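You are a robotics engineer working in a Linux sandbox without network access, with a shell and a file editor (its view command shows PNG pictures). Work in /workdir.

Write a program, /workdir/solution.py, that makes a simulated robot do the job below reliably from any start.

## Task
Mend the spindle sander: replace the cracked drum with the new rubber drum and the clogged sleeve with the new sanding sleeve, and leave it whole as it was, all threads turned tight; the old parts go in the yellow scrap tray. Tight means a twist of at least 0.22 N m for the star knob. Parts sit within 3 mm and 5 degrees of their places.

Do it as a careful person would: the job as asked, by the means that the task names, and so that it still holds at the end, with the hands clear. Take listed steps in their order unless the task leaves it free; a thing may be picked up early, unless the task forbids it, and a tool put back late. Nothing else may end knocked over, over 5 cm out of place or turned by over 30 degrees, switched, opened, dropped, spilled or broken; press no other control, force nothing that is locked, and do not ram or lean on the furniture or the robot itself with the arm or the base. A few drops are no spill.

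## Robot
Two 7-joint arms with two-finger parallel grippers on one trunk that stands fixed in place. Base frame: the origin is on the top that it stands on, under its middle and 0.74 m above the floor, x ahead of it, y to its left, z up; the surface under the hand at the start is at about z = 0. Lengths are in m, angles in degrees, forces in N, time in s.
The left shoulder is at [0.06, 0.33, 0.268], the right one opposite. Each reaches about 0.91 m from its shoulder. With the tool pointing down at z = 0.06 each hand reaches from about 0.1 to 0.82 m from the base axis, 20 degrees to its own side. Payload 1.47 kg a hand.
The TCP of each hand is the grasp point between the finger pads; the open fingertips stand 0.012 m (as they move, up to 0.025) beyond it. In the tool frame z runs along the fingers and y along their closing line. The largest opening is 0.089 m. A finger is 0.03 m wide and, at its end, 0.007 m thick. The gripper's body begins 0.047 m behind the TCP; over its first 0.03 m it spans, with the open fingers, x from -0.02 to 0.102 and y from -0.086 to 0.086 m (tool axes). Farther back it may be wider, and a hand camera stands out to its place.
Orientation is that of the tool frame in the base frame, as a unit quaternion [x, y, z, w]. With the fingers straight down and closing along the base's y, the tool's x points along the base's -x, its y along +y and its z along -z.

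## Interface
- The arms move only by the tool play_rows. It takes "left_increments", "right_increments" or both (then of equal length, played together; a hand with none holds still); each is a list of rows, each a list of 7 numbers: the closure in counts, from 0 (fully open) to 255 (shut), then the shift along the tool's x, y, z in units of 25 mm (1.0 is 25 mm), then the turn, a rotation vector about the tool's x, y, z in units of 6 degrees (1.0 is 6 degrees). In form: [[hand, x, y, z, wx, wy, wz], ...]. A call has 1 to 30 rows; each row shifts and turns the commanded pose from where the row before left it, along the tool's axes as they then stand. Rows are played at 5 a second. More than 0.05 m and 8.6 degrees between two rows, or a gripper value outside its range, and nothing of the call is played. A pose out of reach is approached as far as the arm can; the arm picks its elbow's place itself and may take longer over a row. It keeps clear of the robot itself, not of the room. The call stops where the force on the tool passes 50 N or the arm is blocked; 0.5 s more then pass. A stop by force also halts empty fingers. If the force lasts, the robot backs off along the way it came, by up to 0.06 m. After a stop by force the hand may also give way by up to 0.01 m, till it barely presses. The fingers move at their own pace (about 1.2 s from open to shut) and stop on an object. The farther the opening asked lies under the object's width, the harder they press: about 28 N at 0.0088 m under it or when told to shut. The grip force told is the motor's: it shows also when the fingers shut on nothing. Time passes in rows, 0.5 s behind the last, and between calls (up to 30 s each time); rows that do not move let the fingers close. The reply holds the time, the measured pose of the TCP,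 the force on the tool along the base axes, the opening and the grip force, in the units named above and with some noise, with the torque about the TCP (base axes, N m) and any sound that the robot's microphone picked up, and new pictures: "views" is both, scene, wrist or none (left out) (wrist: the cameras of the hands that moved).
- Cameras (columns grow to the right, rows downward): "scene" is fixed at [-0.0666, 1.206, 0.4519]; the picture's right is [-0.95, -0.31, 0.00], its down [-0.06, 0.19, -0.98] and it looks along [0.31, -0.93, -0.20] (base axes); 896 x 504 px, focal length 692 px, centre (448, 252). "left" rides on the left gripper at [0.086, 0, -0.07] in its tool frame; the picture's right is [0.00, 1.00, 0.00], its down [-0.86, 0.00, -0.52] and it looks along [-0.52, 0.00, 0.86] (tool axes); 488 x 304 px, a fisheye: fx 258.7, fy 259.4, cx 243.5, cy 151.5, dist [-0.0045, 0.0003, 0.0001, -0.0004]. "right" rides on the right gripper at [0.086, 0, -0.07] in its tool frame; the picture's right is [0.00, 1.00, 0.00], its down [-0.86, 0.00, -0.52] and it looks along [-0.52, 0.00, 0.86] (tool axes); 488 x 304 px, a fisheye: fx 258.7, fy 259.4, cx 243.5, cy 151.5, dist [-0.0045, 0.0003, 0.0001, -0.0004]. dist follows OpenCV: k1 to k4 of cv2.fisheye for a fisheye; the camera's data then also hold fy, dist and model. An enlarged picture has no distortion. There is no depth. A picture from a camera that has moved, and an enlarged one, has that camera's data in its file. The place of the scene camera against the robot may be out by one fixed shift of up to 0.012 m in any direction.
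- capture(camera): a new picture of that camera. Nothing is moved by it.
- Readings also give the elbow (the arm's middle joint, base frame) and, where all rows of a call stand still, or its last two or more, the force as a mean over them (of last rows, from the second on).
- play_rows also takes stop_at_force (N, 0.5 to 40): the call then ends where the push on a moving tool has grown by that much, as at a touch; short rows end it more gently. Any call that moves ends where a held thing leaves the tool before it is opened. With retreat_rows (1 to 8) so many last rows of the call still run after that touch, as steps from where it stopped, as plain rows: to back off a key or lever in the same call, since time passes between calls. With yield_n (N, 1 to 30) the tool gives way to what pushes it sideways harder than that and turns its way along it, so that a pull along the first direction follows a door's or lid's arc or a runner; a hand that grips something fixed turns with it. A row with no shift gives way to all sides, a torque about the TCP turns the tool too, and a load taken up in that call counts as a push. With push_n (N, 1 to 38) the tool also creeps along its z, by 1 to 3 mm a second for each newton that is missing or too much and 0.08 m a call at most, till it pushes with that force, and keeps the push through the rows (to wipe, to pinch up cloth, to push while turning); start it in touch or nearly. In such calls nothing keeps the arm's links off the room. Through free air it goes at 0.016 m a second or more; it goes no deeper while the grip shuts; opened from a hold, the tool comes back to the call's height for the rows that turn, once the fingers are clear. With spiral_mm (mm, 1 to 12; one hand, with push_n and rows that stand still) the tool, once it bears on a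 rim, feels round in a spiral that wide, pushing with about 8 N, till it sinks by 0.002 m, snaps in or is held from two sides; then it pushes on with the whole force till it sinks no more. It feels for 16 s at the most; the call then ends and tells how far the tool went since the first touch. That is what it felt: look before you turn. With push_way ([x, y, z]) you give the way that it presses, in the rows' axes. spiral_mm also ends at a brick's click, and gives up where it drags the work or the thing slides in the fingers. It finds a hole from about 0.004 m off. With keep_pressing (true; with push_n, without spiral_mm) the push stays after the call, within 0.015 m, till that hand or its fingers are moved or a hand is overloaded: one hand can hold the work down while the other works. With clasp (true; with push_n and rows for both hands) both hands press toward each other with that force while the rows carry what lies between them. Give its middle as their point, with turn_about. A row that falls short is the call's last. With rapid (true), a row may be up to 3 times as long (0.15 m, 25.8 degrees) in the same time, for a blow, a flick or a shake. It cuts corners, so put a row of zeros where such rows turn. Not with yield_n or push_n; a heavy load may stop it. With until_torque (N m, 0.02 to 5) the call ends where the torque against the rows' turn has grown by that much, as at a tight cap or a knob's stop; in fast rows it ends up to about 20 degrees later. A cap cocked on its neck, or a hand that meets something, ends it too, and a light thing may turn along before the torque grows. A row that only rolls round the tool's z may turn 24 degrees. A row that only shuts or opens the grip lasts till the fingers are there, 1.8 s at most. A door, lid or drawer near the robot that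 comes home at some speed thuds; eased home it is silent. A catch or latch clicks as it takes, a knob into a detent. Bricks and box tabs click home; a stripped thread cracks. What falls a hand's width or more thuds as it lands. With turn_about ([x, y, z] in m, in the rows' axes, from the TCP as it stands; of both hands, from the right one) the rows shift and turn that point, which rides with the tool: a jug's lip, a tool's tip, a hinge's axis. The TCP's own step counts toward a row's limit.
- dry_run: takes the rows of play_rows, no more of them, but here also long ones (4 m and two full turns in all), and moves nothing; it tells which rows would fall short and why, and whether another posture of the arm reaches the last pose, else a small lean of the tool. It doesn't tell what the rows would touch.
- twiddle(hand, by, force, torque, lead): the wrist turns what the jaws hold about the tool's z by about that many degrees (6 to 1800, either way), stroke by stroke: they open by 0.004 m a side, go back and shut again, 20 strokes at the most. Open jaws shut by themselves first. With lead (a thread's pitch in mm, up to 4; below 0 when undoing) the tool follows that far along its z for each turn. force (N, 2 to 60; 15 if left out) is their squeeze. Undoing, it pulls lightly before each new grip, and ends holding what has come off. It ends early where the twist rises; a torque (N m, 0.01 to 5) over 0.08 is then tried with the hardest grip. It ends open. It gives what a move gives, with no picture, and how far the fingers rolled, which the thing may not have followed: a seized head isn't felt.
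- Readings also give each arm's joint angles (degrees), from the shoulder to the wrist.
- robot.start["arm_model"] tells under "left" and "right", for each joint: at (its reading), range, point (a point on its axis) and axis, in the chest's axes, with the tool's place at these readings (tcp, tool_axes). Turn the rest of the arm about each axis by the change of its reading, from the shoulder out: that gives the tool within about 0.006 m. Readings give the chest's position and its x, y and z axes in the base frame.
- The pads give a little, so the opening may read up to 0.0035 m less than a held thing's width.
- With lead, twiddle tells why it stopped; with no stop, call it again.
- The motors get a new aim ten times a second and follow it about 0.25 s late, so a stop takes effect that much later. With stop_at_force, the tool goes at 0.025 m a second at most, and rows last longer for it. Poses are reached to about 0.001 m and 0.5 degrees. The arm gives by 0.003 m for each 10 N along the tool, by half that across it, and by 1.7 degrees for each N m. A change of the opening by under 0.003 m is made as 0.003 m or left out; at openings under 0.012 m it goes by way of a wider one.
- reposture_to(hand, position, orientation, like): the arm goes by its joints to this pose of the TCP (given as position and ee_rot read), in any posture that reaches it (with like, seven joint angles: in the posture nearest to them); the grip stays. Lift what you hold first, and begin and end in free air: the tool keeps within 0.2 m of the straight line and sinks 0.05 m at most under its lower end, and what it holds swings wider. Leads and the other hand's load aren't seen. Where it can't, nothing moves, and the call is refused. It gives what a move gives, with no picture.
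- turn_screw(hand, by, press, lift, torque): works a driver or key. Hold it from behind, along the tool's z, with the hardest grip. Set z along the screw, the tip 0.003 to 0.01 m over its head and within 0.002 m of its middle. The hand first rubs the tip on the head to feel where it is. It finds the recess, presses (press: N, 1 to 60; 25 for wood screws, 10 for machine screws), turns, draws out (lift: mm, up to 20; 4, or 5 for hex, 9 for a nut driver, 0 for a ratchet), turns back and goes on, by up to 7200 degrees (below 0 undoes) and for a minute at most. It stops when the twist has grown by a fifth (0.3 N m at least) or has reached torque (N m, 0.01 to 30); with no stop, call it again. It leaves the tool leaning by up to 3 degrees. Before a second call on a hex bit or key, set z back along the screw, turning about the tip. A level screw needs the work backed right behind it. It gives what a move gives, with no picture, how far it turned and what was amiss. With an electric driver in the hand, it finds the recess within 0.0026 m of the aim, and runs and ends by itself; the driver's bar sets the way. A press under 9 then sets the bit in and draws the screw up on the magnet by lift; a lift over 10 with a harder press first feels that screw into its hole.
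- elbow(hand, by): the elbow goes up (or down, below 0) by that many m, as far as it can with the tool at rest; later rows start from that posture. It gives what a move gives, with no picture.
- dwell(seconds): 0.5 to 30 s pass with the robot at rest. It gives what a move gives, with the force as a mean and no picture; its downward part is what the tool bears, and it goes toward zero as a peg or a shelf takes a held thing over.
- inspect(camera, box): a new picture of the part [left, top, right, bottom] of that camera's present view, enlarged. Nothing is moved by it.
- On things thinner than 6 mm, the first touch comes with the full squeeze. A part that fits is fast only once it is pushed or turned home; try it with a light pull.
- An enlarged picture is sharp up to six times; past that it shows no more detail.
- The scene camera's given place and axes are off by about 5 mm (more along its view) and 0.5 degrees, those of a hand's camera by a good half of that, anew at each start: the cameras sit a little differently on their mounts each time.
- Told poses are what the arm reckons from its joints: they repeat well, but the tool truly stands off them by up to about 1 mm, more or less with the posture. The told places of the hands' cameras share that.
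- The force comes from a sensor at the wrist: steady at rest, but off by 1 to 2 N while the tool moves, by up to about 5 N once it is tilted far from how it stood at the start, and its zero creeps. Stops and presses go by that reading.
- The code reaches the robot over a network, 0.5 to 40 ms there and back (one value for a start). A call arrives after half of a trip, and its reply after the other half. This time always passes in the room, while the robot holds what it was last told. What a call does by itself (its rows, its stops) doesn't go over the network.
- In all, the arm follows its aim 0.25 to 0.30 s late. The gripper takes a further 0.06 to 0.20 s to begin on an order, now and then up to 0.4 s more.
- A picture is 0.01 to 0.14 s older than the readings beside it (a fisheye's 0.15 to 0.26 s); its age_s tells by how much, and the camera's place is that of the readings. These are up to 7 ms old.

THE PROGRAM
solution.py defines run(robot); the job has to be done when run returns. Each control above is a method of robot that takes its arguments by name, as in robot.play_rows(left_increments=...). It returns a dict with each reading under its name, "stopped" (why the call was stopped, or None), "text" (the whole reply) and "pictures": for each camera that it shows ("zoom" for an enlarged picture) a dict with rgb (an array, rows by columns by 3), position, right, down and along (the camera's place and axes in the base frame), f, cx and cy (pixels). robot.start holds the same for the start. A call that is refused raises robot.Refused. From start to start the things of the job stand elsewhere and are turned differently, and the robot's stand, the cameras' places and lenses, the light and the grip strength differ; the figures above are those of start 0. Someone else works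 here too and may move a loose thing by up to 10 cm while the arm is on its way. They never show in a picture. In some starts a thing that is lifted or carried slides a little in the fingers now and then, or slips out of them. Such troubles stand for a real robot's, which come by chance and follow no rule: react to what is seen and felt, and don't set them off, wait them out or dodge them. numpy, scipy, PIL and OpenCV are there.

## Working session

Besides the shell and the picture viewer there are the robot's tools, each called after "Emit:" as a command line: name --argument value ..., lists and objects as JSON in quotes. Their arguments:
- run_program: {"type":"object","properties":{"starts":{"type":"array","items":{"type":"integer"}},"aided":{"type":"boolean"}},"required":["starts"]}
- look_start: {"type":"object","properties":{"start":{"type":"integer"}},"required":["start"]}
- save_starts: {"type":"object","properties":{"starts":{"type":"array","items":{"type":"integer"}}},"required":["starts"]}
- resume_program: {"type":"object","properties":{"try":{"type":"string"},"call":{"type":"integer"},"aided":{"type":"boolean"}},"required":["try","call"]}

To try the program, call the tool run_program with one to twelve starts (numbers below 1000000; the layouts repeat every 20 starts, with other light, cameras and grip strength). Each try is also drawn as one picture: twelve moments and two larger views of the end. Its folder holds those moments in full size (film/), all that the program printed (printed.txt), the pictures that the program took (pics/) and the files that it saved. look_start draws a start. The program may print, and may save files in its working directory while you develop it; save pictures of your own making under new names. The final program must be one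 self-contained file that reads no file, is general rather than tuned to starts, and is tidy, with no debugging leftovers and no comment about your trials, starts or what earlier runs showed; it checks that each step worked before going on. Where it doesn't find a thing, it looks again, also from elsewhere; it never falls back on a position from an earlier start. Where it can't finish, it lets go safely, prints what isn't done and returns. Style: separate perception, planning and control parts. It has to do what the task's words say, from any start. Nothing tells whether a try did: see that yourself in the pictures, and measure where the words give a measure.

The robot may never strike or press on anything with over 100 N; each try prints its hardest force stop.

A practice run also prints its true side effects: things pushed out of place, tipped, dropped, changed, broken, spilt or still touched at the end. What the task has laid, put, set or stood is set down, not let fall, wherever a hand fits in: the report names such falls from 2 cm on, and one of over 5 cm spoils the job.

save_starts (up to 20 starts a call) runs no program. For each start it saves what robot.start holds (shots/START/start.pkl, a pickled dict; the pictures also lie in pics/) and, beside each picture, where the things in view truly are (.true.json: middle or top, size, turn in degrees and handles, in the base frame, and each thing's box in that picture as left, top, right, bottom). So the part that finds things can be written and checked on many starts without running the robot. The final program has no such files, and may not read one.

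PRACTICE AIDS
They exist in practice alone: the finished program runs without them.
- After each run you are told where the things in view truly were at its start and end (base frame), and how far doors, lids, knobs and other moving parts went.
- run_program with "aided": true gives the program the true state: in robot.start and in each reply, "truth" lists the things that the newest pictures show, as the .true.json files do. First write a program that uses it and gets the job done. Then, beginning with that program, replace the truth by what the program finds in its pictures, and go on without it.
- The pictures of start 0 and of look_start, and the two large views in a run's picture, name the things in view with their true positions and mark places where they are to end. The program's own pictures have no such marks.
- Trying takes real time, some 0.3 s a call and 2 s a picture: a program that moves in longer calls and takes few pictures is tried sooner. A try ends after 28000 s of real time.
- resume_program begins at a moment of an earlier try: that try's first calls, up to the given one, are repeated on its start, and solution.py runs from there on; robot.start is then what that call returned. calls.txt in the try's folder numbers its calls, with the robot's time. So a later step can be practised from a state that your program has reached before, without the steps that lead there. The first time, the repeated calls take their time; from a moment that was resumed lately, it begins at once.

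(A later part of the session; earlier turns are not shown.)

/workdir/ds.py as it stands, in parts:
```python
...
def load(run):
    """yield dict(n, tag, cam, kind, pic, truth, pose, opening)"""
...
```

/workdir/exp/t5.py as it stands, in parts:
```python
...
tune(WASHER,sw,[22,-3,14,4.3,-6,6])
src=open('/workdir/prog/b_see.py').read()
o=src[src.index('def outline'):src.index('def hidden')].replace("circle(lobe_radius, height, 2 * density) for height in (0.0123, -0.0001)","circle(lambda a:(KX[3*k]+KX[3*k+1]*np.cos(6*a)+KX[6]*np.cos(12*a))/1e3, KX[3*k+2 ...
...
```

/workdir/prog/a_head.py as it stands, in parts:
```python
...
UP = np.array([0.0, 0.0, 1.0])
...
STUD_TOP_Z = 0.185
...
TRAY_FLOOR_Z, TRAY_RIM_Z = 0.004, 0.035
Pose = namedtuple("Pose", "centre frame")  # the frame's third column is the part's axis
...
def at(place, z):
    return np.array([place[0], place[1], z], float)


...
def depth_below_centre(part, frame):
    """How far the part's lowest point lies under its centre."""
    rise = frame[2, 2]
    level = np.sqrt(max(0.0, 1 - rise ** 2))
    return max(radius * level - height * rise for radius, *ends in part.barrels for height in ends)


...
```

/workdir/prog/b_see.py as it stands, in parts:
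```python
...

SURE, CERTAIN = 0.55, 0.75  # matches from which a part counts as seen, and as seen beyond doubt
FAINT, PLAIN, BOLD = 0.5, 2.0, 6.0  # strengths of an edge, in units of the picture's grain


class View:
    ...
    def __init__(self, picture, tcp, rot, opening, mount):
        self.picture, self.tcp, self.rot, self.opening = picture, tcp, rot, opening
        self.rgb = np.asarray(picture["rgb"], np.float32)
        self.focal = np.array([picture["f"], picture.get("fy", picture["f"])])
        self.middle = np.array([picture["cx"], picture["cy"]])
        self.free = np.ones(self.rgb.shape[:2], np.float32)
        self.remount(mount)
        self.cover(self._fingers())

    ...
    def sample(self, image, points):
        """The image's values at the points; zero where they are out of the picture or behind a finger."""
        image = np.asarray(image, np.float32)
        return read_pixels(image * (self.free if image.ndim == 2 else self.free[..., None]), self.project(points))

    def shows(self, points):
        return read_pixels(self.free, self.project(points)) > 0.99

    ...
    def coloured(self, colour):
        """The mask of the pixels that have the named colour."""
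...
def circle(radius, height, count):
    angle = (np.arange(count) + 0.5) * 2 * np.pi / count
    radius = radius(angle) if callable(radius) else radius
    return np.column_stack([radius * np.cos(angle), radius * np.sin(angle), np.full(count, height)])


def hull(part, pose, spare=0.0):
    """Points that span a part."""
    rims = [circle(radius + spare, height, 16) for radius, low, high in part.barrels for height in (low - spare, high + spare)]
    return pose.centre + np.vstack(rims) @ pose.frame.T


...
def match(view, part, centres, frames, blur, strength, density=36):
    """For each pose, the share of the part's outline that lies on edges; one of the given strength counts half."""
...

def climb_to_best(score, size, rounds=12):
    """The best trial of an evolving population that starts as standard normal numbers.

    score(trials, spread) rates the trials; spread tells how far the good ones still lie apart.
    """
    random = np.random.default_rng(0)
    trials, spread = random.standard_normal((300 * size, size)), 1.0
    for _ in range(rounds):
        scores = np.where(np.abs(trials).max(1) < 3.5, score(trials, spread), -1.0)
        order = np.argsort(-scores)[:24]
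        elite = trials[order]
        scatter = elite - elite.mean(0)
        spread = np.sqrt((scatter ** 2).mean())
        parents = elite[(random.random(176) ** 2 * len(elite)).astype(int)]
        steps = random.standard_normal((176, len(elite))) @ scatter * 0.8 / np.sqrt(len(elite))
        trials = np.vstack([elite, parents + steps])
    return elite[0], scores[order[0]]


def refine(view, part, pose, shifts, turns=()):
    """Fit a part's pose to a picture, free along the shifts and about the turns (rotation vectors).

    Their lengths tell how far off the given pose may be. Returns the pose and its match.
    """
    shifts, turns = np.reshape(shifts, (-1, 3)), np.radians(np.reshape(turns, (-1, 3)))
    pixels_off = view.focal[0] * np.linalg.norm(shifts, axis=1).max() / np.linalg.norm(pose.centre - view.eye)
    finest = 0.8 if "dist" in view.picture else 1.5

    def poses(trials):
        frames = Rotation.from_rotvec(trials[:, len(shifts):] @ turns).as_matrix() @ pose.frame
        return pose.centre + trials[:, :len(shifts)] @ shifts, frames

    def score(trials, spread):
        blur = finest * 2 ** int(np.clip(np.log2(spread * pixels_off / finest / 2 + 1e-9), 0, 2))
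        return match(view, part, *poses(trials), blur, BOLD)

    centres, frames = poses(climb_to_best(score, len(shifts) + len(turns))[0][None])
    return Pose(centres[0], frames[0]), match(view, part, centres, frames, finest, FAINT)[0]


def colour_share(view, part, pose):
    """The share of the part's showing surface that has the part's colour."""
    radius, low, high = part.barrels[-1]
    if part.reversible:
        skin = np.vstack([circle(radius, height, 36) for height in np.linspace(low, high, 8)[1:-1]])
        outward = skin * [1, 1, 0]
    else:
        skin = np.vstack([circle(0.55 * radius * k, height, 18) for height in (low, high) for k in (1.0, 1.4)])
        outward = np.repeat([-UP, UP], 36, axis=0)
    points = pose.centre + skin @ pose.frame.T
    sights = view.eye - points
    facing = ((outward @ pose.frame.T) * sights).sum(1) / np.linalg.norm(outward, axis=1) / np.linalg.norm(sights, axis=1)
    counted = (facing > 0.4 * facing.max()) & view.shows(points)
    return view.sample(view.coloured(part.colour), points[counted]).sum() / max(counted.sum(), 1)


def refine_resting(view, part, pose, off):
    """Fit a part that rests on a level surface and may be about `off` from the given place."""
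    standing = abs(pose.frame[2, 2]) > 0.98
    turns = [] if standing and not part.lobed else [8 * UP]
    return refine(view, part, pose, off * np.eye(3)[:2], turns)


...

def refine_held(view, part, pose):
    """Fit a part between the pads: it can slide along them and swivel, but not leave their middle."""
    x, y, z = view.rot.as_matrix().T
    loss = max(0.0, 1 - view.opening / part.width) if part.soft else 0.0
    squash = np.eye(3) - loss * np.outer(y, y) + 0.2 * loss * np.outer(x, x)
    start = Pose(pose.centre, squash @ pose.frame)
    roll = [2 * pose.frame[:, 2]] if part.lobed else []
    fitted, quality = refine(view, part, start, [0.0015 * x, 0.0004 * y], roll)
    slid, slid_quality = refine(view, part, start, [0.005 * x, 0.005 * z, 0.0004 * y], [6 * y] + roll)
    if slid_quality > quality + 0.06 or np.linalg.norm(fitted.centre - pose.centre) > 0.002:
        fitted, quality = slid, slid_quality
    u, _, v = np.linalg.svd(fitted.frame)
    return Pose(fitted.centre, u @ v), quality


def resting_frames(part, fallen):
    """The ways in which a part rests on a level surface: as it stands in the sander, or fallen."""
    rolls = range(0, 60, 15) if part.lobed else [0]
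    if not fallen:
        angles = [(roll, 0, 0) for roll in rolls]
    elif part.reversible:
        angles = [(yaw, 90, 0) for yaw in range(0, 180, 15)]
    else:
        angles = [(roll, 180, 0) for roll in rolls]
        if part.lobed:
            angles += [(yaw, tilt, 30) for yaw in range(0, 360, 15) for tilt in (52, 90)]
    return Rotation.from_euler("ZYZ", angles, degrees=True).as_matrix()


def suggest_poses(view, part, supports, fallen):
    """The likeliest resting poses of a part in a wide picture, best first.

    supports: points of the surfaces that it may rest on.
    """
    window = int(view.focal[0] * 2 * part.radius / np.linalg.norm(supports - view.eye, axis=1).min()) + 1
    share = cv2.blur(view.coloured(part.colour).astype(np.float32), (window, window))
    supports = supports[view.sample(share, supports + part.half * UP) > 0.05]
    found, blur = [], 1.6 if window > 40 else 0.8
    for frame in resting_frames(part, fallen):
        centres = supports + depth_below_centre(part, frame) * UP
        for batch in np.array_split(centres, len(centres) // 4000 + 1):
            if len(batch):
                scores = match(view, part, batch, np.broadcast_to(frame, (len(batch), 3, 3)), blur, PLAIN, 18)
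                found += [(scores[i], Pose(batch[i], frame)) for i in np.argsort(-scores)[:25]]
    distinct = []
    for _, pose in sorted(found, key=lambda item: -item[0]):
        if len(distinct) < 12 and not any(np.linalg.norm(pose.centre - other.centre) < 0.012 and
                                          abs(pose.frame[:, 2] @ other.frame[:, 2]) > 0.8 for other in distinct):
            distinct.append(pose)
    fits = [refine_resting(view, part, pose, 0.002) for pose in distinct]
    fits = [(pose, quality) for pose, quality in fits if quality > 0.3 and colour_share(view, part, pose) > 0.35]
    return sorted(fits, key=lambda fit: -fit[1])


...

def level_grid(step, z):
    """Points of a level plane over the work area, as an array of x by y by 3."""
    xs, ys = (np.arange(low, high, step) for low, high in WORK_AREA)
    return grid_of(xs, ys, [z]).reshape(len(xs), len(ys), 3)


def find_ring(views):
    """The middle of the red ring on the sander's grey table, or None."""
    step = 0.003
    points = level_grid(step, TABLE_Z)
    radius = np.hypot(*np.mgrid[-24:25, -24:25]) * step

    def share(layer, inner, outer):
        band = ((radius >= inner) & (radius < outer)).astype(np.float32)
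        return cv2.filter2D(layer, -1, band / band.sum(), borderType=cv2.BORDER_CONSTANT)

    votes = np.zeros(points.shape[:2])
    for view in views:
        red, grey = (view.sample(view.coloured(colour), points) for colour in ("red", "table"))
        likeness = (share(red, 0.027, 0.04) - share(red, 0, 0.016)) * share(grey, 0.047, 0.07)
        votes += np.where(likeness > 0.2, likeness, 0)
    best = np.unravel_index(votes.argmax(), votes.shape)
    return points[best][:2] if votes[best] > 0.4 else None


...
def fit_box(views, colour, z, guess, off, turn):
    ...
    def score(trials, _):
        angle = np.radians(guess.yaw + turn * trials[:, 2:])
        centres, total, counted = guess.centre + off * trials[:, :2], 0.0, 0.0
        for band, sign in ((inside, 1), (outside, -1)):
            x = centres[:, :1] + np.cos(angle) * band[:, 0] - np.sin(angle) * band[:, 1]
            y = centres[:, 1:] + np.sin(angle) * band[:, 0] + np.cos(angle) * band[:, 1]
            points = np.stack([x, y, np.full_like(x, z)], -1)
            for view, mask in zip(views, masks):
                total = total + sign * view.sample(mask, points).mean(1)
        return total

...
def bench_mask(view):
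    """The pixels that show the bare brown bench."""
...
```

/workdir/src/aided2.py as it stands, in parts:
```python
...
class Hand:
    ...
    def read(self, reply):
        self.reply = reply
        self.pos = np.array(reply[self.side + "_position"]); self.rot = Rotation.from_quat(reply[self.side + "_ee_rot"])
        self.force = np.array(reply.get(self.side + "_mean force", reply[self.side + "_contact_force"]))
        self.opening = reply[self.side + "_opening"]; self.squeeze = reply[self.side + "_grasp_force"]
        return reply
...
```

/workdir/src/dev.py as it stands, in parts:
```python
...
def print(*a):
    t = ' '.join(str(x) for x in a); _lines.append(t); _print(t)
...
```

```bash
cd /workdir; cat prog/e_job.py
```

```text
# ======================================================================================
# The job
# ======================================================================================

STROKE = 240.0  # a whole number of the knob's lobes
STROKE_LEAD = THREAD_PITCH * STROKE / 360
TIGHT = 0.4  # N m; well over the 0.22 asked for
ATTEMPTS = 8  # for each part's way from one place to the next


class Job:
    def __init__(self, robot):
        self.scene = Scene()
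        self.setbacks = (Trouble, robot.Refused)
        self.hands = {side: Hand(robot, side) for side in ARM_BASES}
        self.hand = None  # the one at work; the other is parked
        self.last_seen = {}  # where each part was, to begin a search there
        self.tight = True

    # ---------------------------------------------------------------- getting about

    def use(self, side):
        """Put one hand to work, with the other out of its way."""
        if self.hand is not self.hands[side]:
            other = "left" if side == "right" else "right"
            self.hands[other].swing_to(parking(other))
            self.hand = self.hands[side]
            self.hand.swing_to(lookouts(side)[0])

    def route(self, goal):
        hand = self.hand
        return self.scene.route(hand.side, hand.aim, goal, hand.asked, hand.held)

    def travel(self, goal):
        self.hand.move(*self.route(goal))

    def first_in_reach(self, stances, down=0.0):
        """The first of the stances that the arm can reach from above, with a little to spare."""
        for stance in stances[:60]:
            inward = spin(easy_yaw(self.hand.side, stance.tcp)).apply([0.006, 0, -down])
            if self.hand.reaches(self.route(raised(stance, 0.03)) + [stance, Stance(stance.tcp + inward, stance.rot)]):
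                return stance
        return None

    # ---------------------------------------------------------------- looking

    def look(self):
        view = self.hand.look()
        self.scene.relief.carve(view)
        return view

    def views_from_above(self):
        """Wide pictures from one lookout after another, by the hand at work and then by the other."""
        for side in sorted(self.hands, key=lambda side: self.hands[side] is not self.hand):
            self.use(side)
            for stance in lookouts(side):
                way = [Stance(at(self.hand.aim.tcp, stance.tcp[2]), self.hand.aim.rot), stance]
                if self.hand.reaches(way):
                    self.hand.move(*way)
                    yield self.look()

    def survey(self):
        """Find the sander, the tray and the new parts."""
        scene, views = self.scene, [hand.first_view() for hand in self.hands.values()]
        for view in views:
            scene.relief.carve(view)
        self.use("right")
        for count, view in enumerate(self.views_from_above(), 1):
            views.append(view)
            scene.spindle, scene.tray = find_ring(views), find_tray(views)
            if count >= 2 and scene.spindle is not None and scene.tray is not None:
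                break
        else:
            raise Trouble("the sander or the tray is nowhere to be seen")
        scene.table = find_table(views, scene.spindle)
        for part in (OLD_DRUM, OLD_SLEEVE, WASHER, KNOB):
            scene.poses[part] = upright(at(scene.spindle, part.seat))
        for part in (NEW_DRUM, NEW_SLEEVE):
            if not self.spot(part, views[-1], thorough=False):
                self.search(part)

    def calibrate(self):
        """Look at the red ring from several sides, for the camera's mount and the spindle's exact place."""
        hand, scene = self.hand, self.scene
        for _ in range(2):
            if hand.spindle is not None:
                return
            views, yaw = [], easy_yaw(hand.side, scene.spindle)
            for z, twist in ((0.33, -90), (0.33, 90), (0.25, 90), (0.25, 0), (0.25, -90)):
                self.travel(Stance(at(scene.spindle, z), downward(yaw + twist)))
                views.append(hand.zoom(at(scene.spindle, TABLE_Z), RING_RADIUS + 0.02))
                if z > 0.3:
                    self.look()
            result = calibrate_on_ring(views, scene.spindle)
            if result and result[2] < 0.0005:
                hand.mount, hand.spindle = result[:2]
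                self.move_spindle(hand.spindle)
        if hand.spindle is None:
            raise Trouble("the spindle's ring could not be measured")

    def move_spindle(self, place):
        scene = self.scene
        for part, pose in scene.poses.items():
            if scene.on_spindle(pose):
                scene.poses[part] = Pose(at(place, pose.centre[2]), pose.frame)
        scene.spindle = place

    def examine(self, part, pose, off):
        """Fit a part to an enlarged picture of where it should be. Returns its pose and match."""
        view = self.hand.zoom(pose.centre, np.hypot(part.radius, part.half) + 0.008 + off)
        if self.scene.on_spindle(pose):
            pose, quality = refine_on_spindle(view, part, pose, self.hand.spindle is not None)
        else:
            pose, quality = refine_resting(view, part, pose, off)
        return pose, quality if colour_share(view, part, pose) > 0.5 else 0.0

    def confirm(self, part, expected, off=0.004):
        """Look closely at where a part should be, and note where it is. Raises if it isn't there."""
        self.scene.poses.pop(part, None)
        self.last_seen[part] = expected.centre
        pose, quality = self.examine(part, expected, off)
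        if quality < SURE:
            raise Trouble("the %s is not where it was expected" % part.name)
        self.scene.poses[part] = pose
        return pose

    def spot(self, part, view, thorough=True):
        """Seek a part in the wide picture just taken. Returns whether it was found."""
        scene, best = self.scene, (None, 0.0)
        for fallen in (False, True)[:1 + thorough]:
            guesses = suggest_poses(view, part, scene.supports(0.005 if fallen else 0.004), fallen)
            if thorough and not fallen:
                guesses += suggest_on_spindle(view, part, scene.spindle)
            taken = [pose.centre for pose in scene.poses.values() if not scene.on_spindle(pose)]
            guesses = [pose for pose, _ in sorted(guesses, key=lambda guess: -guess[1])
                       if all(np.linalg.norm(pose.centre - centre) > 0.02 for centre in taken)]
            for guess in guesses[:3]:
                best = max(best, self.examine(part, guess, 0.002), key=lambda fit: fit[1])
                if best[1] > CERTAIN:
                    break
            if best[1] > CERTAIN:
                break
        if best[1] > SURE + 0.05:
            scene.poses[part] = best[0]
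        return part in scene.poses

    def search(self, part):
        """Look for a part round where it last was, then all over the bench."""
        hand = self.hand
        if part in self.last_seen:
            place = self.last_seen[part]
            for twist in sorted((-100, 0, 100), key=lambda twist: abs(twist - twist_of(hand.side, hand.aim))):
                stance = Stance(at(place, self.scene.floor(place) + 0.22), downward(easy_yaw(hand.side, place) + twist))
                if hand.reaches(self.route(stance)):
                    self.travel(stance)
                    if self.spot(part, self.look()):
                        return
        if not any(self.spot(part, view) for view in self.views_from_above()):
            raise Trouble("the %s is nowhere to be seen" % part.name)

    def check_hold(self):
        """Make sure that the part is still in the fingers."""
        hand = self.hand
        if not hand.grips(hand.held.part.width) and not hand.grips(2 * hand.held.part.radius):
            part, hand.held = hand.held.part, None
            self.last_seen[part] = hand.stance.tcp
            raise Trouble("the %s has left the fingers" % part.name)

    def look_at_load(self, *also):
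        """Measure how the part sits in the fingers now. Returns the picture."""
        hand = self.hand
        self.check_hold()
        part, pose = hand.held.part, out_of_tool(hand.held.pose, hand.stance)
        ends = [pose.centre + sign * part.half * pose.frame[:, 2] for sign in (1, -1)]
        view = hand.zoom(ends + list(also), 0.04 if also else 0.03)
        pose, quality = refine_held(view, part, pose)
        if quality > SURE:
            hand.held = Held(part, into_tool(pose, hand.stance))
        return view

    # ---------------------------------------------------------------- taking and putting

    def choose_grasp(self, part):
        """Put a hand to work that can take the part, and return the stance for it."""
        scene, place = self.scene, self.scene.poses[part].centre
        if not within(scene.table, place):
            sides = sorted(self.hands, key=lambda side: apart(place, ARM_BASES[side]))
        elif part in (NEW_DRUM, NEW_SLEEVE):
            sides = sorted(self.hands, key=lambda side: self.hands[side] is not self.hand)
        else:
            sides = ["right", "left"]
        for side in sides:
            self.use(side)
            self.calibrate()
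            self.move_spindle(self.hand.spindle)
            self.hand.grip(open_width(part, scene.poses[part]))
            stance = self.first_in_reach(scene.grasps(side, part))
            if stance:
                return stance
        raise Trouble("no hand can get at the %s" % part.name)

    def reach_round(self, part):
        """Bring open fingers round a part, looking at it again on the way down."""
        stance = self.choose_grasp(part)
        hand, scene = self.hand, self.scene
        planned = pose = scene.poses[part]
        for gap, off in ((0.05, 0.006), (0.012, 0.002)):
            top = max(pose.centre[2] + depth_below_centre(part, -pose.frame), STUD_TOP_Z * scene.on_spindle(pose))
            hover = Stance(at(stance.tcp, top + gap + 0.027), stance.rot)
            self.travel(hover) if pose is planned else hand.move(hover, step=0.015)
            pose = self.confirm(part, pose, off)
            if apart(pose.centre, planned.centre) > 0.015:
                raise Trouble("the %s has been moved" % part.name)
            stance = scene.grasp(part, pose, aligned(stance.rot, part, pose))
        hand.move(Stance(at(stance.tcp, hover.tcp[2]), stance.rot))
        if not hand.ease(stance, force=4) and hand.stance.tcp[2] > stance.tcp[2] + 0.002:
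            del scene.poses[part]
            raise Trouble("the fingers met something beside the %s" % part.name)
        return pose

    def close_on(self, part, pose):
        hand, width = self.hand, grasp_width(part, pose)
        hand.grip(width - part.squeeze)
        self.scene.poses.pop(part, None)
        in_tool = into_tool(pose, hand.stance)
        hand.held = Held(part, Pose(in_tool.centre * [1, 0, 1], in_tool.frame))
        self.check_hold()

    def lift(self):
        """Raise the held part off its support, or right off the spindle. Returns whether it came free."""
        hand = self.hand
        pose = out_of_tool(hand.held.pose, hand.aim)
        to_top = STUD_TOP_Z + 0.008 + hand.held.part.half - pose.centre[2] if self.scene.on_spindle(pose) else 0.0
        came_free = hand.ease(raised(hand.aim, max(to_top, 0.01)), force=15, step=0.005)
        self.check_hold()
        return came_free

    def take(self, part):
        pose = self.reach_round(part)
        if part is KNOB and self.scene.on_spindle(pose):
            self.unscrew(pose)
        else:
            self.close_on(part, pose)
        if not self.lift():
            raise Trouble("the %s does not come free" % part.name)

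    def let_go(self):
        """Open, rise clear and see that the part stands where it was put."""
        hand = self.hand
        part, pose = hand.held.part, out_of_tool(hand.held.pose, hand.stance)
        hand.grip(hand.opening + 0.018)
        hand.held, self.last_seen[part] = None, pose.centre
        hand.move(raised(hand.aim, 0.06), step=0.012)
        if tilt_of(part, pose) < 25:
            height = pose.centre[2] if self.scene.on_spindle(pose) else self.scene.floor(pose.centre) + part.half
            self.confirm(part, upright(at(pose.centre, height), bearing_of(pose.frame[:, 0])))

    def set_down(self, box, floor_z):
        """Stand the held part on a free spot of the sander's table or of the tray."""
        hand = self.hand
        stance = self.first_in_reach(self.scene.set_downs(hand.side, hand.held, box, floor_z), 0.005)
        if stance is None:
            raise Trouble("there is no spot for the %s" % hand.held.part.name)
        spot, yaw = out_of_tool(hand.held.pose, stance).centre, yaw_of(stance.rot)
        self.travel(raised(stance, 0.06 if box is self.scene.tray else 0.025))
        self.look_at_load()
        if box is self.scene.tray:
            self.check_tray()
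        stance = stance_over(hand.held, downward(yaw, np.clip(righting_lean(hand.held), -55, 60)), spot, floor_z)
        hand.move(Stance(at(stance.tcp, hand.aim.tcp[2]), stance.rot))
        if hand.ease(raised(stance, 0.006), force=4, step=0.005):
            hand.ease(raised(stance, -0.012), force=3, step=0.002)
        self.check_hold()
        if hand.stance.tcp[2] > stance.tcp[2] + 0.012:
            raise Trouble("something is in the way under the %s" % hand.held.part.name)
        self.let_go()

    def check_tray(self):
        """Make sure that the tray is still under the hand."""
        tray, quality = fit_box([self.look()], "yellow", TRAY_RIM_Z, self.scene.tray, 0.015, 8.0)
        if quality < 0.25 or apart(tray.centre, self.scene.tray.centre) > 0.012:
            self.find_tray_again()
            raise Trouble("the tray has been moved")

    def find_tray_again(self):
        hand, place = self.hand, self.scene.tray.centre
        for twist in (0, 90, -90):
            stance = Stance(at(place, 0.33), downward(easy_yaw(hand.side, place) + twist, lean_of(hand.aim.rot)))
            if hand.reaches(self.route(stance)):
                self.travel(stance)
                tray = find_tray([self.look()])
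                if tray:
                    self.scene.tray = tray
                    return

    def line_up(self, twist):
        """Hold the part upright just over the stud, by what the camera shows of both."""
        hand, scene = self.hand, self.scene
        part = hand.held.part
        way_down = STUD_TOP_Z + 0.01 - part.seat + part.half
        stance = self.first_in_reach(scene.fittings(hand.side, hand.held, twist), way_down)
        if stance is None:
            raise Trouble("the %s cannot be brought over the spindle" % part.name)
        self.travel(raised(stance, 0.012))
        for _ in range(4):
            view = self.look_at_load(at(scene.spindle, TABLE_Z))
            place = ring_middle(view, hand.spindle)
            rot = downward(yaw_of(stance.rot), righting_lean(hand.held))
            stance = stance_over(hand.held, rot, hand.spindle if place is None else place, STUD_TOP_Z + 0.008)
            error = max(apart(stance.tcp, hand.aim.tcp) / 0.001, abs(lean_of(rot) - lean_of(hand.aim.rot)))
            hand.move(stance, step=0.01)
            if error < 1.5:
                break

    def lower_on(self, height, force):
        """Lower the held part along the spindle till it rests with its centre at a height."""
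        hand = self.hand

        def left_to_go():
            return out_of_tool(hand.held.pose, hand.stance).centre[2] - height

        for attempt in range(3):
            if attempt:
                hand.feel_in(8)
                self.check_hold()
            if left_to_go() < 0.008 or hand.ease(raised(hand.aim, 0.006 - left_to_go()), force=force):
                hand.ease(raised(hand.aim, -0.004 - left_to_go()), force=4, step=0.002)
            self.check_hold()
            if left_to_go() > 0.002:
                self.look_at_load()
            if left_to_go() < 0.002:
                return
        raise Trouble("the %s does not go down the spindle" % hand.held.part.name)

    def slide_on(self):
        part = self.hand.held.part
        self.line_up(0.0)
        self.lower_on(part.seat, 8 if part.reversible else 4)
        self.let_go()

    # ---------------------------------------------------------------- the star knob

    def holds_fast(self):
        """Pull lightly on what the fingers hold. Returns whether it resists."""
        return not self.hand.ease(raised(self.hand.aim, 0.004), force=4, step=0.002)

    def regrip_knob(self, height, twist):
        """Open, wind the wrist to the start of a stroke and take the knob again."""
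        hand = self.hand
        hand.grip(KNOB.width + 0.012)
        hand.roll(twist_of(hand.side, hand.aim) - twist)
        hand.move(Stance(at(hand.spindle, height + KNOB.reach), downward(easy_yaw(hand.side, hand.spindle) + twist)))
        hand.grip(KNOB.width - KNOB.squeeze)
        if not hand.grips(KNOB.width):
            raise Trouble("the fingers found no knob to turn")

    def lobe_twist(self, pose):
        """The least twist of the wrist at which the pads meet two pairs of the knob's lobes."""
        return wrap(bearing_of(pose.frame[:, 0]) - easy_yaw(self.hand.side, self.hand.spindle), 60)

    def unscrew(self, pose):
        """Turn the knob off stroke by stroke; it ends free in the fingers."""
        hand, height = self.hand, pose.centre[2]
        self.tight = False
        del self.scene.poses[KNOB]
        for _ in range(16):
            self.regrip_knob(height, self.lobe_twist(pose) - STROKE / 2)
            hand.roll(-STROKE)
            hand.ease(raised(hand.aim, STROKE_LEAD), force=15)
            height = min(height + STROKE_LEAD, KNOB_LOOSE_Z)
            if not self.holds_fast():
                hand.held = Held(KNOB, into_tool(upright(hand.aim.tcp - KNOB.reach * UP, yaw_of(hand.aim.rot)), hand.aim))
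                return
        raise Trouble("the star knob does not come off")

    def start_thread(self):
        """Turn the held knob about the stud and make sure that the thread has caught it."""
        hand, start = self.hand, self.hand.aim
        pivot, angles = at(hand.spindle, 0.0), np.linspace(0, -STROKE / 2 - twist_of(hand.side, start), 16)
        hand.ease(*[Stance(pivot + spin(angle).apply(start.tcp - pivot) + (angle / 360 * THREAD_PITCH - 0.0003) * UP,
                           spin(angle) * start.rot) for angle in angles], force=15)
        self.check_hold()
        if not self.holds_fast():
            raise Trouble("the star knob has not caught its thread")

    def run_down(self):
        """Screw the knob down from where it sits on the stud, and tighten it."""
        hand, pose = self.hand, self.reach_round(KNOB)
        height = pose.centre[2]
        del self.scene.poses[KNOB]
        for _ in range(16):
            self.regrip_knob(height, self.lobe_twist(pose) + STROKE / 2)
            height = max(height - STROKE_LEAD, KNOB.seat)
            if not hand.roll(STROKE, until_torque=0.1):
                self.tight = any(hand.tighten(TIGHT) for _ in range(4))
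                break
        hand.grip(KNOB.width + 0.022)
        hand.move(Stance(at(hand.spindle, hand.aim.tcp[2] + 0.05), hand.aim.rot), step=0.012)
        self.confirm(KNOB, upright(at(hand.spindle, KNOB.seat)))

    def screw_on(self):
        self.line_up(STROKE / 2)
        self.lower_on(KNOB_LOOSE_Z, 4)
        self.start_thread()
        self.let_go()
        self.run_down()

    # ---------------------------------------------------------------- the whole

    def back_out(self):
        """Rise clear after a step that failed, and stand any held part on the sander's table."""
        hand = self.hand
        if not hand.held:
            hand.grip(max(hand.asked, hand.opening + 0.01))
            hand.ease(raised(hand.aim, 0.05), force=15, step=0.005)
        elif self.lift():
            self.set_down(self.scene.table, TABLE_Z)
        else:
            self.let_go()

    def recover(self):
        """Get the hand empty and clear. As a last resort, its load is lowered where it is."""
        for _ in range(3):
            try:
                return self.back_out()
            except self.setbacks as trouble:
                print("Backing out:", trouble)
        hand = self.hand
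        if hand.held:
            hand.ease(Stance(at(hand.aim.tcp, 0.02), hand.aim.rot), force=4)
            hand.held = None
        self.back_out()

    def persist(self, attempt):
        """Repeat an attempt till it finds its work done."""
        for _ in range(ATTEMPTS):
            try:
                if attempt():
                    return
            except self.setbacks as trouble:
                print("Trying again:", trouble)
                self.recover()
        raise Trouble("%d attempts were not enough" % ATTEMPTS)

    def bring(self, part, is_there, put, sides=("left", "right")):
        """Take a part and put it, till it is seen to be there.

        A part that has fallen over, or that the wrong hand had to fetch, is first stood on the table.
        """
        def attempt():
            if part not in self.scene.poses:
                self.search(part)
            if is_there(self.scene.poses[part]):
                return True
            self.take(part)
            if abs(righting_lean(self.hand.held)) > 25 or self.hand.side not in sides:
                self.set_down(self.scene.table, TABLE_Z)
            else:
                put()
            return False

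        self.persist(attempt)

    def lay_aside(self, part):
        scene = self.scene
        self.bring(part, lambda pose: not scene.on_spindle(pose), lambda: self.set_down(scene.table, TABLE_Z))

    def scrap(self, part):
        scene = self.scene
        self.bring(part, scene.in_tray, lambda: self.set_down(scene.tray, TRAY_FLOOR_Z), ["right"])

    def mount(self, part):
        self.bring(part, lambda pose: self.scene.is_seated(part, pose), self.slide_on)

    def fasten(self):
        self.bring(KNOB, lambda pose: self.tight and self.scene.is_seated(KNOB, pose), self.screw_on)

    def review_scrap(self):
        """Look into the tray once more, and put back an old part that isn't there."""
        self.use("right")
        self.find_tray_again()
        for part in (OLD_SLEEVE, OLD_DRUM):
            pose = self.scene.poses[part]
            if self.examine(part, pose, 0.003)[1] < SURE:
                del self.scene.poses[part]
            self.scrap(part)

    def steps(self):
        return [("find the sander, the tray and the new parts", self.survey),
                ("take off the star knob", lambda: self.lay_aside(KNOB)),
                ("take off the clamp washer", lambda: self.lay_aside(WASHER)),
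                ("put the clogged sleeve in the tray", lambda: self.scrap(OLD_SLEEVE)),
                ("put the cracked drum in the tray", lambda: self.scrap(OLD_DRUM)),
                ("fit the new rubber drum", lambda: self.mount(NEW_DRUM)),
                ("fit the new sanding sleeve", lambda: self.mount(NEW_SLEEVE)),
                ("refit the clamp washer", lambda: self.mount(WASHER)),
                ("screw the star knob on tight", self.fasten),
                ("see that both old parts are in the tray", self.review_scrap)]


def run(robot):
    job = Job(robot)
    steps = job.steps()
    try:
        while steps:
            steps[0][1]()
            print("Done:", steps.pop(0)[0])
    except job.setbacks as trouble:
        print("Giving up:", trouble)
        print("Not done:", "; ".join(name for name, _ in steps))
```

```bash
cd /workdir; cat src/dev.py; cat exp/x_park.py; cat replay.py; cat lg.sh; cat exp/r2.py; cat exp/r7.py; cat exp/r8.py; ls runs; df -h . | tail -1
```

```text
# ---------------------------------------------------------------- development wrapper
import pickle as _pk
class _Spy:
    def __init__(s, robot):
        s._r = robot; s.start = robot.start; s.Refused = robot.Refused; s.n = 0; s.log = []; s.truth = {}; s.tag = ''
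        s._shown = {}
        s._keep('start', {}, robot.start)
    def _keep(s, name, kw, rep):
        for t in rep.get('truth', []):
            if 'centre' in t: s.truth[t['name']] = t
        d = {k: v for k, v in rep.items() if k not in ('pictures', 'text')}
        if rep.get('pictures'):
            d['pictures'] = {c: {**{k: v for k, v in p.items() if k != 'rgb'}, 'png': cv2.imencode('.png', p['rgb'])[1]} for c, p in rep['pictures'].items()}
        s.log.append((s.n, name, kw, s.tag, d, {k: dict(v) for k, v in s.truth.items()}))
    def __getattr__(s, name):
        f = getattr(s._r, name)
        def call(**kw):
            rep = f(**kw); s.n += 1; s._keep(name, kw, rep)
            side = kw.get('hand') or ('left' if 'left_increments' in kw else 'right' if 'right_increments' in kw else None)
            ex = {k: v for k, v in rep.items() if not k.startswith(('left_', 'right_', 'chest', 'text', 'pictures', 'time_s', 'stopped', 'truth', 'every row')) and 'joints allow' not in k}
            opt = {k: v for k, v in kw.items() if not k.endswith('increments') and k not in ('hand', 'position', 'orientation', 'like')}
            if name == 'dry_run':
                if ex: _log('  #%d dry %s' % (s.n, str(ex)[:150]))
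            elif side:
                R = Rotation.from_quat(rep[side + '_ee_rot']).as_matrix()
                _log('  #%d %s %s %s t%.0f p%s yaw%.0f F%s M%s o%.4f g%.0f J%s %s %s' % (s.n, side[0], name[:7], opt or '', rep['time_s'], rep[side + '_position'], np.degrees(np.arctan2(-R[0, 1], R[1, 1])), rep[side + '_contact_force'], rep[side + '_moment'], rep[side + '_opening'], rep[side + '_grasp_force'], [int(j) for j in rep[side + '_joint angles']], (rep['stopped'] or '')[:110], ex or ''))
                for t in rep.get('truth', []):
                    if 'centre' not in t or 'board' in t['name']: continue
                    key = (tuple(t['centre']), t['tilt'])
                    if t['name'] in s._shown and s._shown[t['name']] != key:
                        _log('        T %s %s yaw %s tilt %s  in tool %s' % (t['name'], t['centre'], t['yaw'], t['tilt'], np.round(1000 * R.T @ (np.array(t['centre']) - rep[side + '_position']), 1)))
                    s._shown[t['name']] = key
            else:
                _log('  #%d %s %s %s' % (s.n, name, s.tag, opt))
            return rep
        return call
_lines = []
def _log(t): _lines.append(t)
_print = print
def print(*a):
    t = ' '.join(str(x) for x in a); _lines.append(t); _print(t)
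_run = run
def run(robot):
    spy = _Spy(robot)
    try: _run(spy)
    finally:
        open('log.txt', 'w').write('\n'.join(_lines) + '\n')
        _pk.dump(spy.log, open('log.pkl', 'wb'))

def _run(robot):
    job = Job(robot)
    L, R = job.hands['left'], job.hands['right']
    for me, other, sign in ((R, L, 1), (L, R, -1)):
        base = ARM_BASES[other.side]
        for bearing, radius, twist in ((52, 0.33, 0), (75, 0.32, -75), (90, 0.32, -90), (105, 0.32, -90)):
            me.swing_to(lookouts(me.side)[0])
            tcp = at(base, 0.42) + spin(sign * bearing).apply([radius, 0, 0])
            try: other.swing_to(Stance(tcp, downward(easy_yaw(other.side, tcp) + sign * twist)))
            except Exception as e: print('refused', e); continue
            out = []
            for z in (0.21, 0.13, 0.3):
                for direction in (-90, -70, -52, -30):
                    lo, hi = 0.1, 0.36
                    for _ in range(6):
                        d = (lo + hi) / 2
                        p = at(base, z) + spin(sign * direction).apply([d, 0, 0])
                        far = at(base, z) + spin(sign * direction).apply([0.36, 0, 0])
                        rot = downward(sign * direction)
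                        if me.reaches([Stance(at(far, 0.4), rot), Stance(far, rot), Stance(p, rot)]): hi = d
                        else: lo = d
                    out.append(round(hi, 3))
            print(me.side, 'park', bearing, out)
        other.swing_to(parking(other.side))
        me.swing_to(parking(me.side))
"""Replay a logged run offline: the run's own program gets the logged replies."""
import pickle, cv2, numpy as np, sys
class Stop(BaseException): pass
class Refused(Exception): pass
def decode(d):
    d = dict(d)
    if 'pictures' in d:
        d['pictures'] = {c: {**{k: v for k, v in p.items() if k != 'png'}, 'rgb': cv2.imdecode(p['png'], 1)} for c, p in d['pictures'].items()}
    return d
class Fake:
    Refused = Refused
    def __init__(s, run, stop=None):
        s.log = pickle.load(open('/workdir/runs/%s/log.pkl' % run, 'rb')); s.n = 0; s.stop = stop
        s.start = decode(s.log[0][4])
    def truth(s, name):
        return s.log[s.n][5].get(name)
    def __getattr__(s, name):
        def call(**kw):
            if s.n + 1 >= len(s.log) or (s.stop and s.n + 1 >= s.stop): raise Stop()
            s.n += 1
            assert s.log[s.n][1] == name, ('diverged', s.n, name, s.log[s.n][1])
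            return decode(s.log[s.n][4])
        return call
def module(run):
    src = open('/workdir/runs/%s/solution.py' % run).read().split('# ---------------------------------------------------------------- development wrapper')[0]
    G = {'__name__': 'sol'}; exec(compile(src, 'sol', 'exec'), G); return G
def play(run, G=None, stop=None):
    G = G or module(run); robot = Fake(run, stop); G['ROBOT'] = robot
    job = G['Job'](robot); G['JOB'] = job
    try:
        for name, step in job.steps(): step()
    except Stop: pass
    except G['Trouble'] as t: print('gave up', t)
    return G, job, robot
def draw(G, view, part, pose, colour=(0, 255, 0), im=None):
    im = np.ascontiguousarray(view.rgb.astype(np.uint8)) if im is None else im
    eye = np.linalg.solve(pose.frame, view.eye - pose.centre)[None]
    pts, _, show = G['outline'](part, eye, 36)
    px = view.project(pts[0][show[0]] @ pose.frame.T + pose.centre)
    for p in px: cv2.circle(im, tuple(int(round(x)) for x in np.clip(p, -5000, 5000)), 2, colour, -1)
    return im
#!/bin/sh
# compact log: lg.sh run [from to]
sed -n "${2:-1},${3:-100000}p" /workdir/runs/$1/log.txt | sed -e 's/play_ro//; s/stopped in row/STOP/; s/(\(left\|right\) hand): the force on the tool changed.*//; s/{.stop_at_force.: \([0-9]*\)}/f\1/; s/J\[[^]]*\]//; s/, /,/g; s/  */ /g' | cut -c1-200
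import sys; sys.path.insert(0, '/workdir')
import replay, numpy as np, pickle, cv2, glob, ds
G = {'__name__': 'sol'}; exec(''.join(open(f).read() for f in sorted(glob.glob('/workdir/prog/[a-e]_*.py'))), G)
from scipy.spatial.transform import Rotation
_logs = {}
def log(run):
    if run not in _logs:
        if len(_logs) > 3: _logs.clear()
        _logs[run] = pickle.load(open('/workdir/runs/%s/log.pkl' % run, 'rb'))
    return _logs[run]
def view_of(run, n, side, mount):
    L = log(run); d = replay.decode(L[n][4]); pic = list(d['pictures'].values())[0]
    k = n
    while side + '_position' not in L[k][4] or L[k][1] in ('dry_run', 'inspect', 'capture'): k -= 1
    r = L[k][4]
    return G['View'](pic, np.array(r[side + '_position']), Rotation.from_quat(r[side + '_ee_rot']), r[side + '_opening'], mount)
PARTS = {p.name: p for p in (G[k] for k in 'OLD_DRUM NEW_DRUM OLD_SLEEVE NEW_SLEEVE WASHER KNOB'.split())}
def records(pat='ex_0*'):
    return sum((pickle.load(open(f, 'rb')) for f in sorted(glob.glob('/workdir/exp/%s.pkl' % pat))), [])
def show(rs, out, cols=4, size=320, outline=True):
    ims = []
    for r in rs:
        v = view_of(r['run'], r['n'], r['side'], r['mount'])
        im = replay.draw(G, v, PARTS[r['part']], G['Pose'](*r['fit'])) if outline else v.rgb.astype(np.uint8)
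        im = cv2.resize(im, (size, size), interpolation=cv2.INTER_AREA)
        cv2.putText(im, '%s #%d q%.2f c%.2f' % (r['run'][9:], r['n'], r['q'], r['c']), (3, 14), 0, 0.5, (255, 255, 0), 1)
        cv2.putText(im, '%s e%.0f' % (r['part'], r['err']), (3, 30), 0, 0.5, (255, 255, 0), 1)
        ims.append(im)
    while len(ims) % cols: ims.append(ims[0] * 0)
    cv2.imwrite(out, np.vstack([np.hstack(ims[i:i + cols]) for i in range(0, len(ims), cols)])[..., ::-1])
if __name__ == '__main__':
    R = records()
    want = [('22', 174), ('22', 340), ('25', 270), ('25', 274), ('29', 39), ('34', 262), ('38', 134), ('50', 253)]
    rs = [r for r in R if (r['run'][9:], r['n']) in want]
    rs += sorted([r for r in R if r['err'] > 8 and r['part'] == 'cracked drum'], key=lambda r: -r['q'])[:4]
    rs += sorted([r for r in R if r['err'] > 8 and r['part'] == 'clamp washer'], key=lambda r: -r['q'])[:4]
    show(rs, '/workdir/exp/o.png')
# wide search benchmark
from r2 import *
import sys, time
half = int(sys.argv[1]); variants = [float(x) for x in sys.argv[2:]]
R = records(); runs = sorted({r['run'] for r in R})[half::2]
NAMES = list(PARTS); out = []
def tpose(t):
    return G['upright'](t['centre'], t['yaw'])
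for run in runs:
    L = log(run); mounts = {r['side']: r['mount'] for r in R if r['run'] == run}
    seen = {}
    for n, name, kw, tag, d, tr in L:
        for k, t in tr.items(): seen.setdefault(k, t)
    last = None; count = 0
    for n, name, kw, tag, d, tr in L:
        if name != 'capture' or n < 100: continue
        side = kw['camera']; v0 = view_of(run, n, side, mounts.get(side, np.zeros(6)))
        key = tuple(np.round(v0.tcp, 2)) + tuple(np.round(v0.rot.as_quat(), 1))
        if key == last: continue
        last = key
        sc = G['Scene'](); sc.spindle = np.array(seen['star knob']['centre'][:2]); sc.table = G['Box'](sc.spindle, 0.0, G['TABLE_HALF']); sc.tray = G['Box'](sc.spindle + [0.005, -0.255], 0.0, G['TRAY_HALF'])
        poses = {PARTS[k]: tpose(tr.get(k, seen.get(k))) for k in NAMES if k in seen and (k in tr or 'new' in k)}
        for part, pose in poses.items():
            if sc.on_spindle(pose) or abs(pose.centre[2] - part.half - sc.floor(pose.centre)) > 0.003: continue
            if part.name not in ('clamp washer',) and (n + len(part.name)) % 3: continue
            v = view_of(run, n, side, mounts.get(side, np.zeros(6)))
            v.cover([G['hull'](p, q, 0.002) for p, q in poses.items() if p is not part])
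            if not v.shows(G['hull'](part, pose)).mean() > 0.9: continue
            dist = np.linalg.norm(v.eye - pose.centre)
            if dist > 0.45: continue
            res = []
            for var in variants:
                G['PLAIN'] = var
                fits = G['suggest_poses'](v, part, sc.supports(0.004), False)
                e = [np.linalg.norm(p.centre - pose.centre) for p, q in fits]
                rank = next((i for i, x in enumerate(e) if x < 0.01), -1)
                res.append((rank, fits[rank][1] if rank >= 0 else 0, max([q for (p, q), x in zip(fits, e) if x > 0.02], default=0)))
            out.append((run, n, part.name, dist, res))
pickle.dump(out, open('/workdir/exp/wide%d.pkl' % half, 'wb'))
import pickle, numpy as np
W = sum((pickle.load(open('/workdir/exp/wide%d.pkl' % h, 'rb')) for h in (0, 1)), [])
for part in sorted({w[2] for w in W}):
    ws = [w for w in W if w[2] == part]
    for k in range(len(ws[0][4])):
        a = np.array([w[4][k] for w in ws]); ok = a[:, 0] >= 0
        print(part, k, 'n', len(a), 'first', (a[:, 0] == 0).sum(), 'top3', (ok & (a[:, 0] < 3)).sum(), 'missed', (~ok).sum(), 'q', np.round(np.percentile(a[ok, 1], [0, 10, 50]), 2), 'false', np.round(np.percentile(a[:, 2], [50, 90, 100]), 2))
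print([(w[0][9:], w[1], w[2][:9], round(w[3], 2)) for w in W if w[4][0][0] != 0])
002_start6
003_start6
004_start6
005_start6
006_start6
007_start6
008_start0
009_start0
010_start0
011_start10
012_start10
013_start1
013_start13
013_start14
013_start2
013_start3
013_start4
013_start5
013_start7
013_start8
013_start9
014_start0
015_start21
015_start22
015_start23
015_start25
015_start29
015_start32
015_start34
015_start37
015_start38
015_start46
015_start47
015_start50
016_start10
/dev/vda        252G  2.4G   79G   3% /
```

```bash
cd /workdir; cp -r prog prog_v1; python3 - <<'EOF'
import re
p='prog/b_see.py'; s=open(p).read()
def rep(a,b,cnt=1):
    global s
    assert s.count(a)>=1, a
    s=s.replace(a,b) if cnt==0 else s.replace(a,b,cnt)
rep('''SURE, CERTAIN = 0.55, 0.75  # matches from which a part counts as seen, and as seen beyond doubt
FAINT, PLAIN, BOLD = 0.5, 2.0, 6.0  # strengths of an edge, in units of the picture's grain
''','''LIKELY, SURE = 0.45, 0.55  # matches from which a place is worth a closer look, and a part counts as seen
FAINT, BOLD = 0.5, 6.0  # strengths of an edge, in units of the picture's grain
''')
rep('''        self.free = np.ones(self.rgb.shape[:2], np.float32)
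''','''        self.blur = 0.8 if "dist" in picture else 1.5  # of its sharpest edges, in pixels
        self.free = np.ones(self.rgb.shape[:2], np.float32)
''')
rep('''    rims = [circle(radius + spare, height, 16) for radius, low, high in part.barrels for height in (low - spare, high + spare)]
''','''    rims = [circle(radius + spare, height, 16)
            for radius, low, high in part.barrels for height in (low - spare, high + spare)]
''')
rep('''def climb_to_best(''','''def match_of(view, part, pose, strength=FAINT):
    return match(view, part, pose.centre[None], pose.frame[None], view.blur, strength)[0]


def climb_to_best(''')
rep('''    Their lengths tell how far off the given pose may be. Returns the pose and its match.
''','''    Their lengths tell how far off the given pose may be.
''')
rep('''    finest = 0.8 if "dist" in view.picture else 1.5
''','')
rep('''        blur = finest * 2 ** int(np.clip(np.log2(spread * pixels_off / finest / 2 + 1e-9), 0, 2))
''','''        blur = view.blur * 2 ** int(np.clip(np.log2(spread * pixels_off / view.blur / 2 + 1e-9), 0, 2))
''')
rep('''    return Pose(centres[0], frames[0]), match(view, part, centres, frames, finest, FAINT)[0]
''','''    return Pose(centres[0], frames[0])
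''')
a=s.index('def colour_share('); b=s.index('def refine_resting(')
s=s[:a]+'''def has_colour(view, part, pose):
    """Whether as much of the part's surface as faces the camera has the part's colour."""
    radius, low, high = part.barrels[-1]
    if part.reversible:
        skin = np.vstack([circle(radius, height, 36) for height in np.linspace(low, high, 8)[1:-1]])
        outward = skin * [1, 1, 0] / radius
    else:
        skin = np.vstack([circle(0.55 * radius * k, height, 18) for height in (low, high) for k in (1.0, 1.4)])
        outward = np.repeat([-UP, UP], 36, axis=0)
    points = pose.centre + skin @ pose.frame.T
    sights = view.eye - points
    facing = ((outward @ pose.frame.T) * sights).sum(1) / np.linalg.norm(sights, axis=1)
    counted = points[(facing > max(0.25, 0.4 * facing.max())) & view.shows(points)]
    return len(counted) == 0 or view.sample(view.coloured(part.colour), counted).mean() > 0.45


def likeness(view, part, pose):
    """How well a picture shows the part in a pose, from 0 to 1."""
    return match_of(view, part, pose) * has_colour(view, part, pose)


'''+s[b:]
a=s.index('    fitted, quality = refine(view, part, start, [0.0015'); b=s.index('def resting_frames(')
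s=s[:a]+'''    fitted = refine(view, part, start, [0.0015 * x, 0.0004 * y], roll)
    slid = refine(view, part, start, [0.005 * x, 0.005 * z, 0.0004 * y], [6 * y] + roll)
    gain = match_of(view, part, slid, BOLD) - match_of(view, part, fitted, BOLD)
    if gain > 0.06 or np.linalg.norm(fitted.centre - pose.centre) > 0.002:
        fitted = slid
    u, _, v = np.linalg.svd(fitted.frame)
    return Pose(fitted.centre, u @ v), match_of(view, part, fitted)


'''+s[b:]
rep('''def refine_held(view, part, pose):
    """Fit a part between the pads: it can slide along them and swivel, but not leave their middle."""
''','''def refine_held(view, part, pose):
    """Fit a part between the pads: it can slide along them and swivel, but not leave their middle.

    Returns its pose and match.
    """
''')
a=s.index('def suggest_poses('); b=s.index('def level_grid(')
s=s[:a]+'''def on_bare_surface(view, part, pose):
    """Whether the surface that the part would rest on shows round it. A printed picture fails this."""
    floor = pose.centre[2] - depth_below_centre(part, pose.frame)
    if floor < TRAY_FLOOR_Z / 2:
        surface = bench_mask(view)
    else:
        surface = view.coloured("yellow" if floor < TRAY_RIM_Z else "table")
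    ring = at(pose.centre, floor) + circle(np.hypot(part.radius, part.half) + 0.006, 0.0, 12)
    return view.sample(surface, ring).sum() >= 2.5


def suggest_poses(view, part, supports, fallen):
    """The likeliest resting poses of a part in a wide picture, best first.

    supports: points of the surfaces that it may rest on.
    """
    window = int(view.focal[0] * 2 * part.radius / np.linalg.norm(supports - view.eye, axis=1).min()) + 1
    share = cv2.blur(view.coloured(part.colour).astype(np.float32), (window, window))
    supports = supports[view.sample(share, supports + part.half * UP) > 0.05]
    found, blur = [], 1.6 if window > 40 else 0.8
    for frame in resting_frames(part, fallen):
        centres = supports + depth_below_centre(part, frame) * UP
        for batch in np.array_split(centres, len(centres) // 4000 + 1):
            if len(batch):
                scores = match(view, part, batch, np.broadcast_to(frame, (len(batch), 3, 3)), blur, FAINT, 18)
                found += [(scores[i], Pose(batch[i], frame)) for i in np.argsort(-scores)[:25]]
    distinct = []
    for _, pose in sorted(found, key=lambda item: -item[0]):
        if len(distinct) < 12 and not any(np.linalg.norm(pose.centre - other.centre) < 0.012 and
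                                          abs(pose.frame[:, 2] @ other.frame[:, 2]) > 0.8 for other in distinct):
            distinct.append(pose)
    fits = [refine_resting(view, part, pose, 0.002) for pose in distinct]
    fits = [pose for pose in fits if likeness(view, part, pose) > LIKELY and on_bare_surface(view, part, pose)]
    return sorted(fits, key=lambda pose: -match_of(view, part, pose))


def suggest_on_spindle(view, part, spindle):
    """The likeliest pose of a part on the spindle, at its seat or above, as a list of one or none."""
    heights = np.arange(part.seat, STUD_TOP_Z + part.half + 0.002, 0.002)
    poses = [Pose(at(spindle, z), frame) for z in heights for frame in resting_frames(part, False)]
    pose = poses[match(view, part, *map(np.array, zip(*poses)), view.blur, FAINT).argmax()]
    return [pose] if likeness(view, part, pose) > LIKELY - 0.1 else []


'''+s[b:]
rep('''        likeness = (share(red, 0.027, 0.04) - share(red, 0, 0.016)) * share(grey, 0.047, 0.07)
        votes += np.where(likeness > 0.2, likeness, 0)
''','''        vote = (share(red, 0.027, 0.04) - share(red, 0, 0.016)) * share(grey, 0.047, 0.07)
        votes += np.where(vote > 0.2, vote, 0)
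''')
rep('''        centres, total, counted = guess.centre + off * trials[:, :2], 0.0, 0.0
''','''        centres, total = guess.centre + off * trials[:, :2], 0.0
''')
open(p,'w').write(s)
EOF
python3 - <<'EOF'
import pickle
L=pickle.load(open('/workdir/runs/014_start0/log.pkl','rb'))
seen={}
for e in L:
    for t in e[4].get('truth',[]): seen.setdefault(t['name'],t)
for k,t in seen.items(): print(k,{a:b for a,b in t.items() if a not in('name','box','boxes')})
EOF
```

```text
new rubber drum {'centre': [0.224, 0.23, 0.03], 'size': [0.038, 0.038, 0.06], 'yaw': -46.0, 'tilt': 0, 'foot_top_z': [0.0, 0.06]}
new sanding sleeve {'centre': [0.341, 0.322, 0.03], 'size': [0.044, 0.044, 0.059], 'yaw': -59.0, 'tilt': 0, 'foot_top_z': [0.0, 0.059]}
clamp washer {'centre': [0.265, 0.03, 0.17], 'size': [0.044, 0.042, 0.012], 'yaw': -90.0, 'tilt': 0, 'foot_top_z': [0.164, 0.176]}
star knob {'centre': [0.265, 0.03, 0.189], 'size': [0.042, 0.039, 0.026], 'yaw': -90.0, 'tilt': 0, 'foot_top_z': [0.176, 0.202]}
clogged sleeve {'centre': [0.265, 0.03, 0.134], 'size': [0.044, 0.044, 0.059], 'yaw': -90.0, 'tilt': 0, 'foot_top_z': [0.104, 0.163]}
yellow scrap tray {'top': [0.27, -0.225, 0.004], 'size': [0.166, 0.136], 'yaw': -90.0}
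leaflet {'centre': [0.53, -0.147, 0.133], 'size': [0.42, 0.193, 0.265], 'yaw': -103.0, 'tilt': 0, 'foot_top_z': [0.0, 0.265]}
spindle sander {'centre': [0.27, 0.03, 0.093], 'size': [0.23, 0.19, 0.185], 'yaw': -90.0, 'tilt': 0, 'foot_top_z': [0.0, 0.185]}
cracked drum {'centre': [0.265, 0.03, 0.134], 'size': [0.038, 0.038, 0.06], 'yaw': -90.0, 'tilt': 0, 'foot_top_z': [0.104, 0.164]}
long side board {'centre': [0.235, -0.806, 0.031], 'size': [0.278, 0.01, 0.045], 'yaw': 0.0, 'tilt': 0, 'foot_top_z': [0.008, 0.053]}
oil can {'centre': [0.63, 0.471, 0.093], 'size': [0.186, 0.078, 0.186], 'yaw': -70.0, 'tilt': 0, 'foot_top_z': [0.0, 0.186], 'handles': [[0.661, 0.385, 0.06]]}
```

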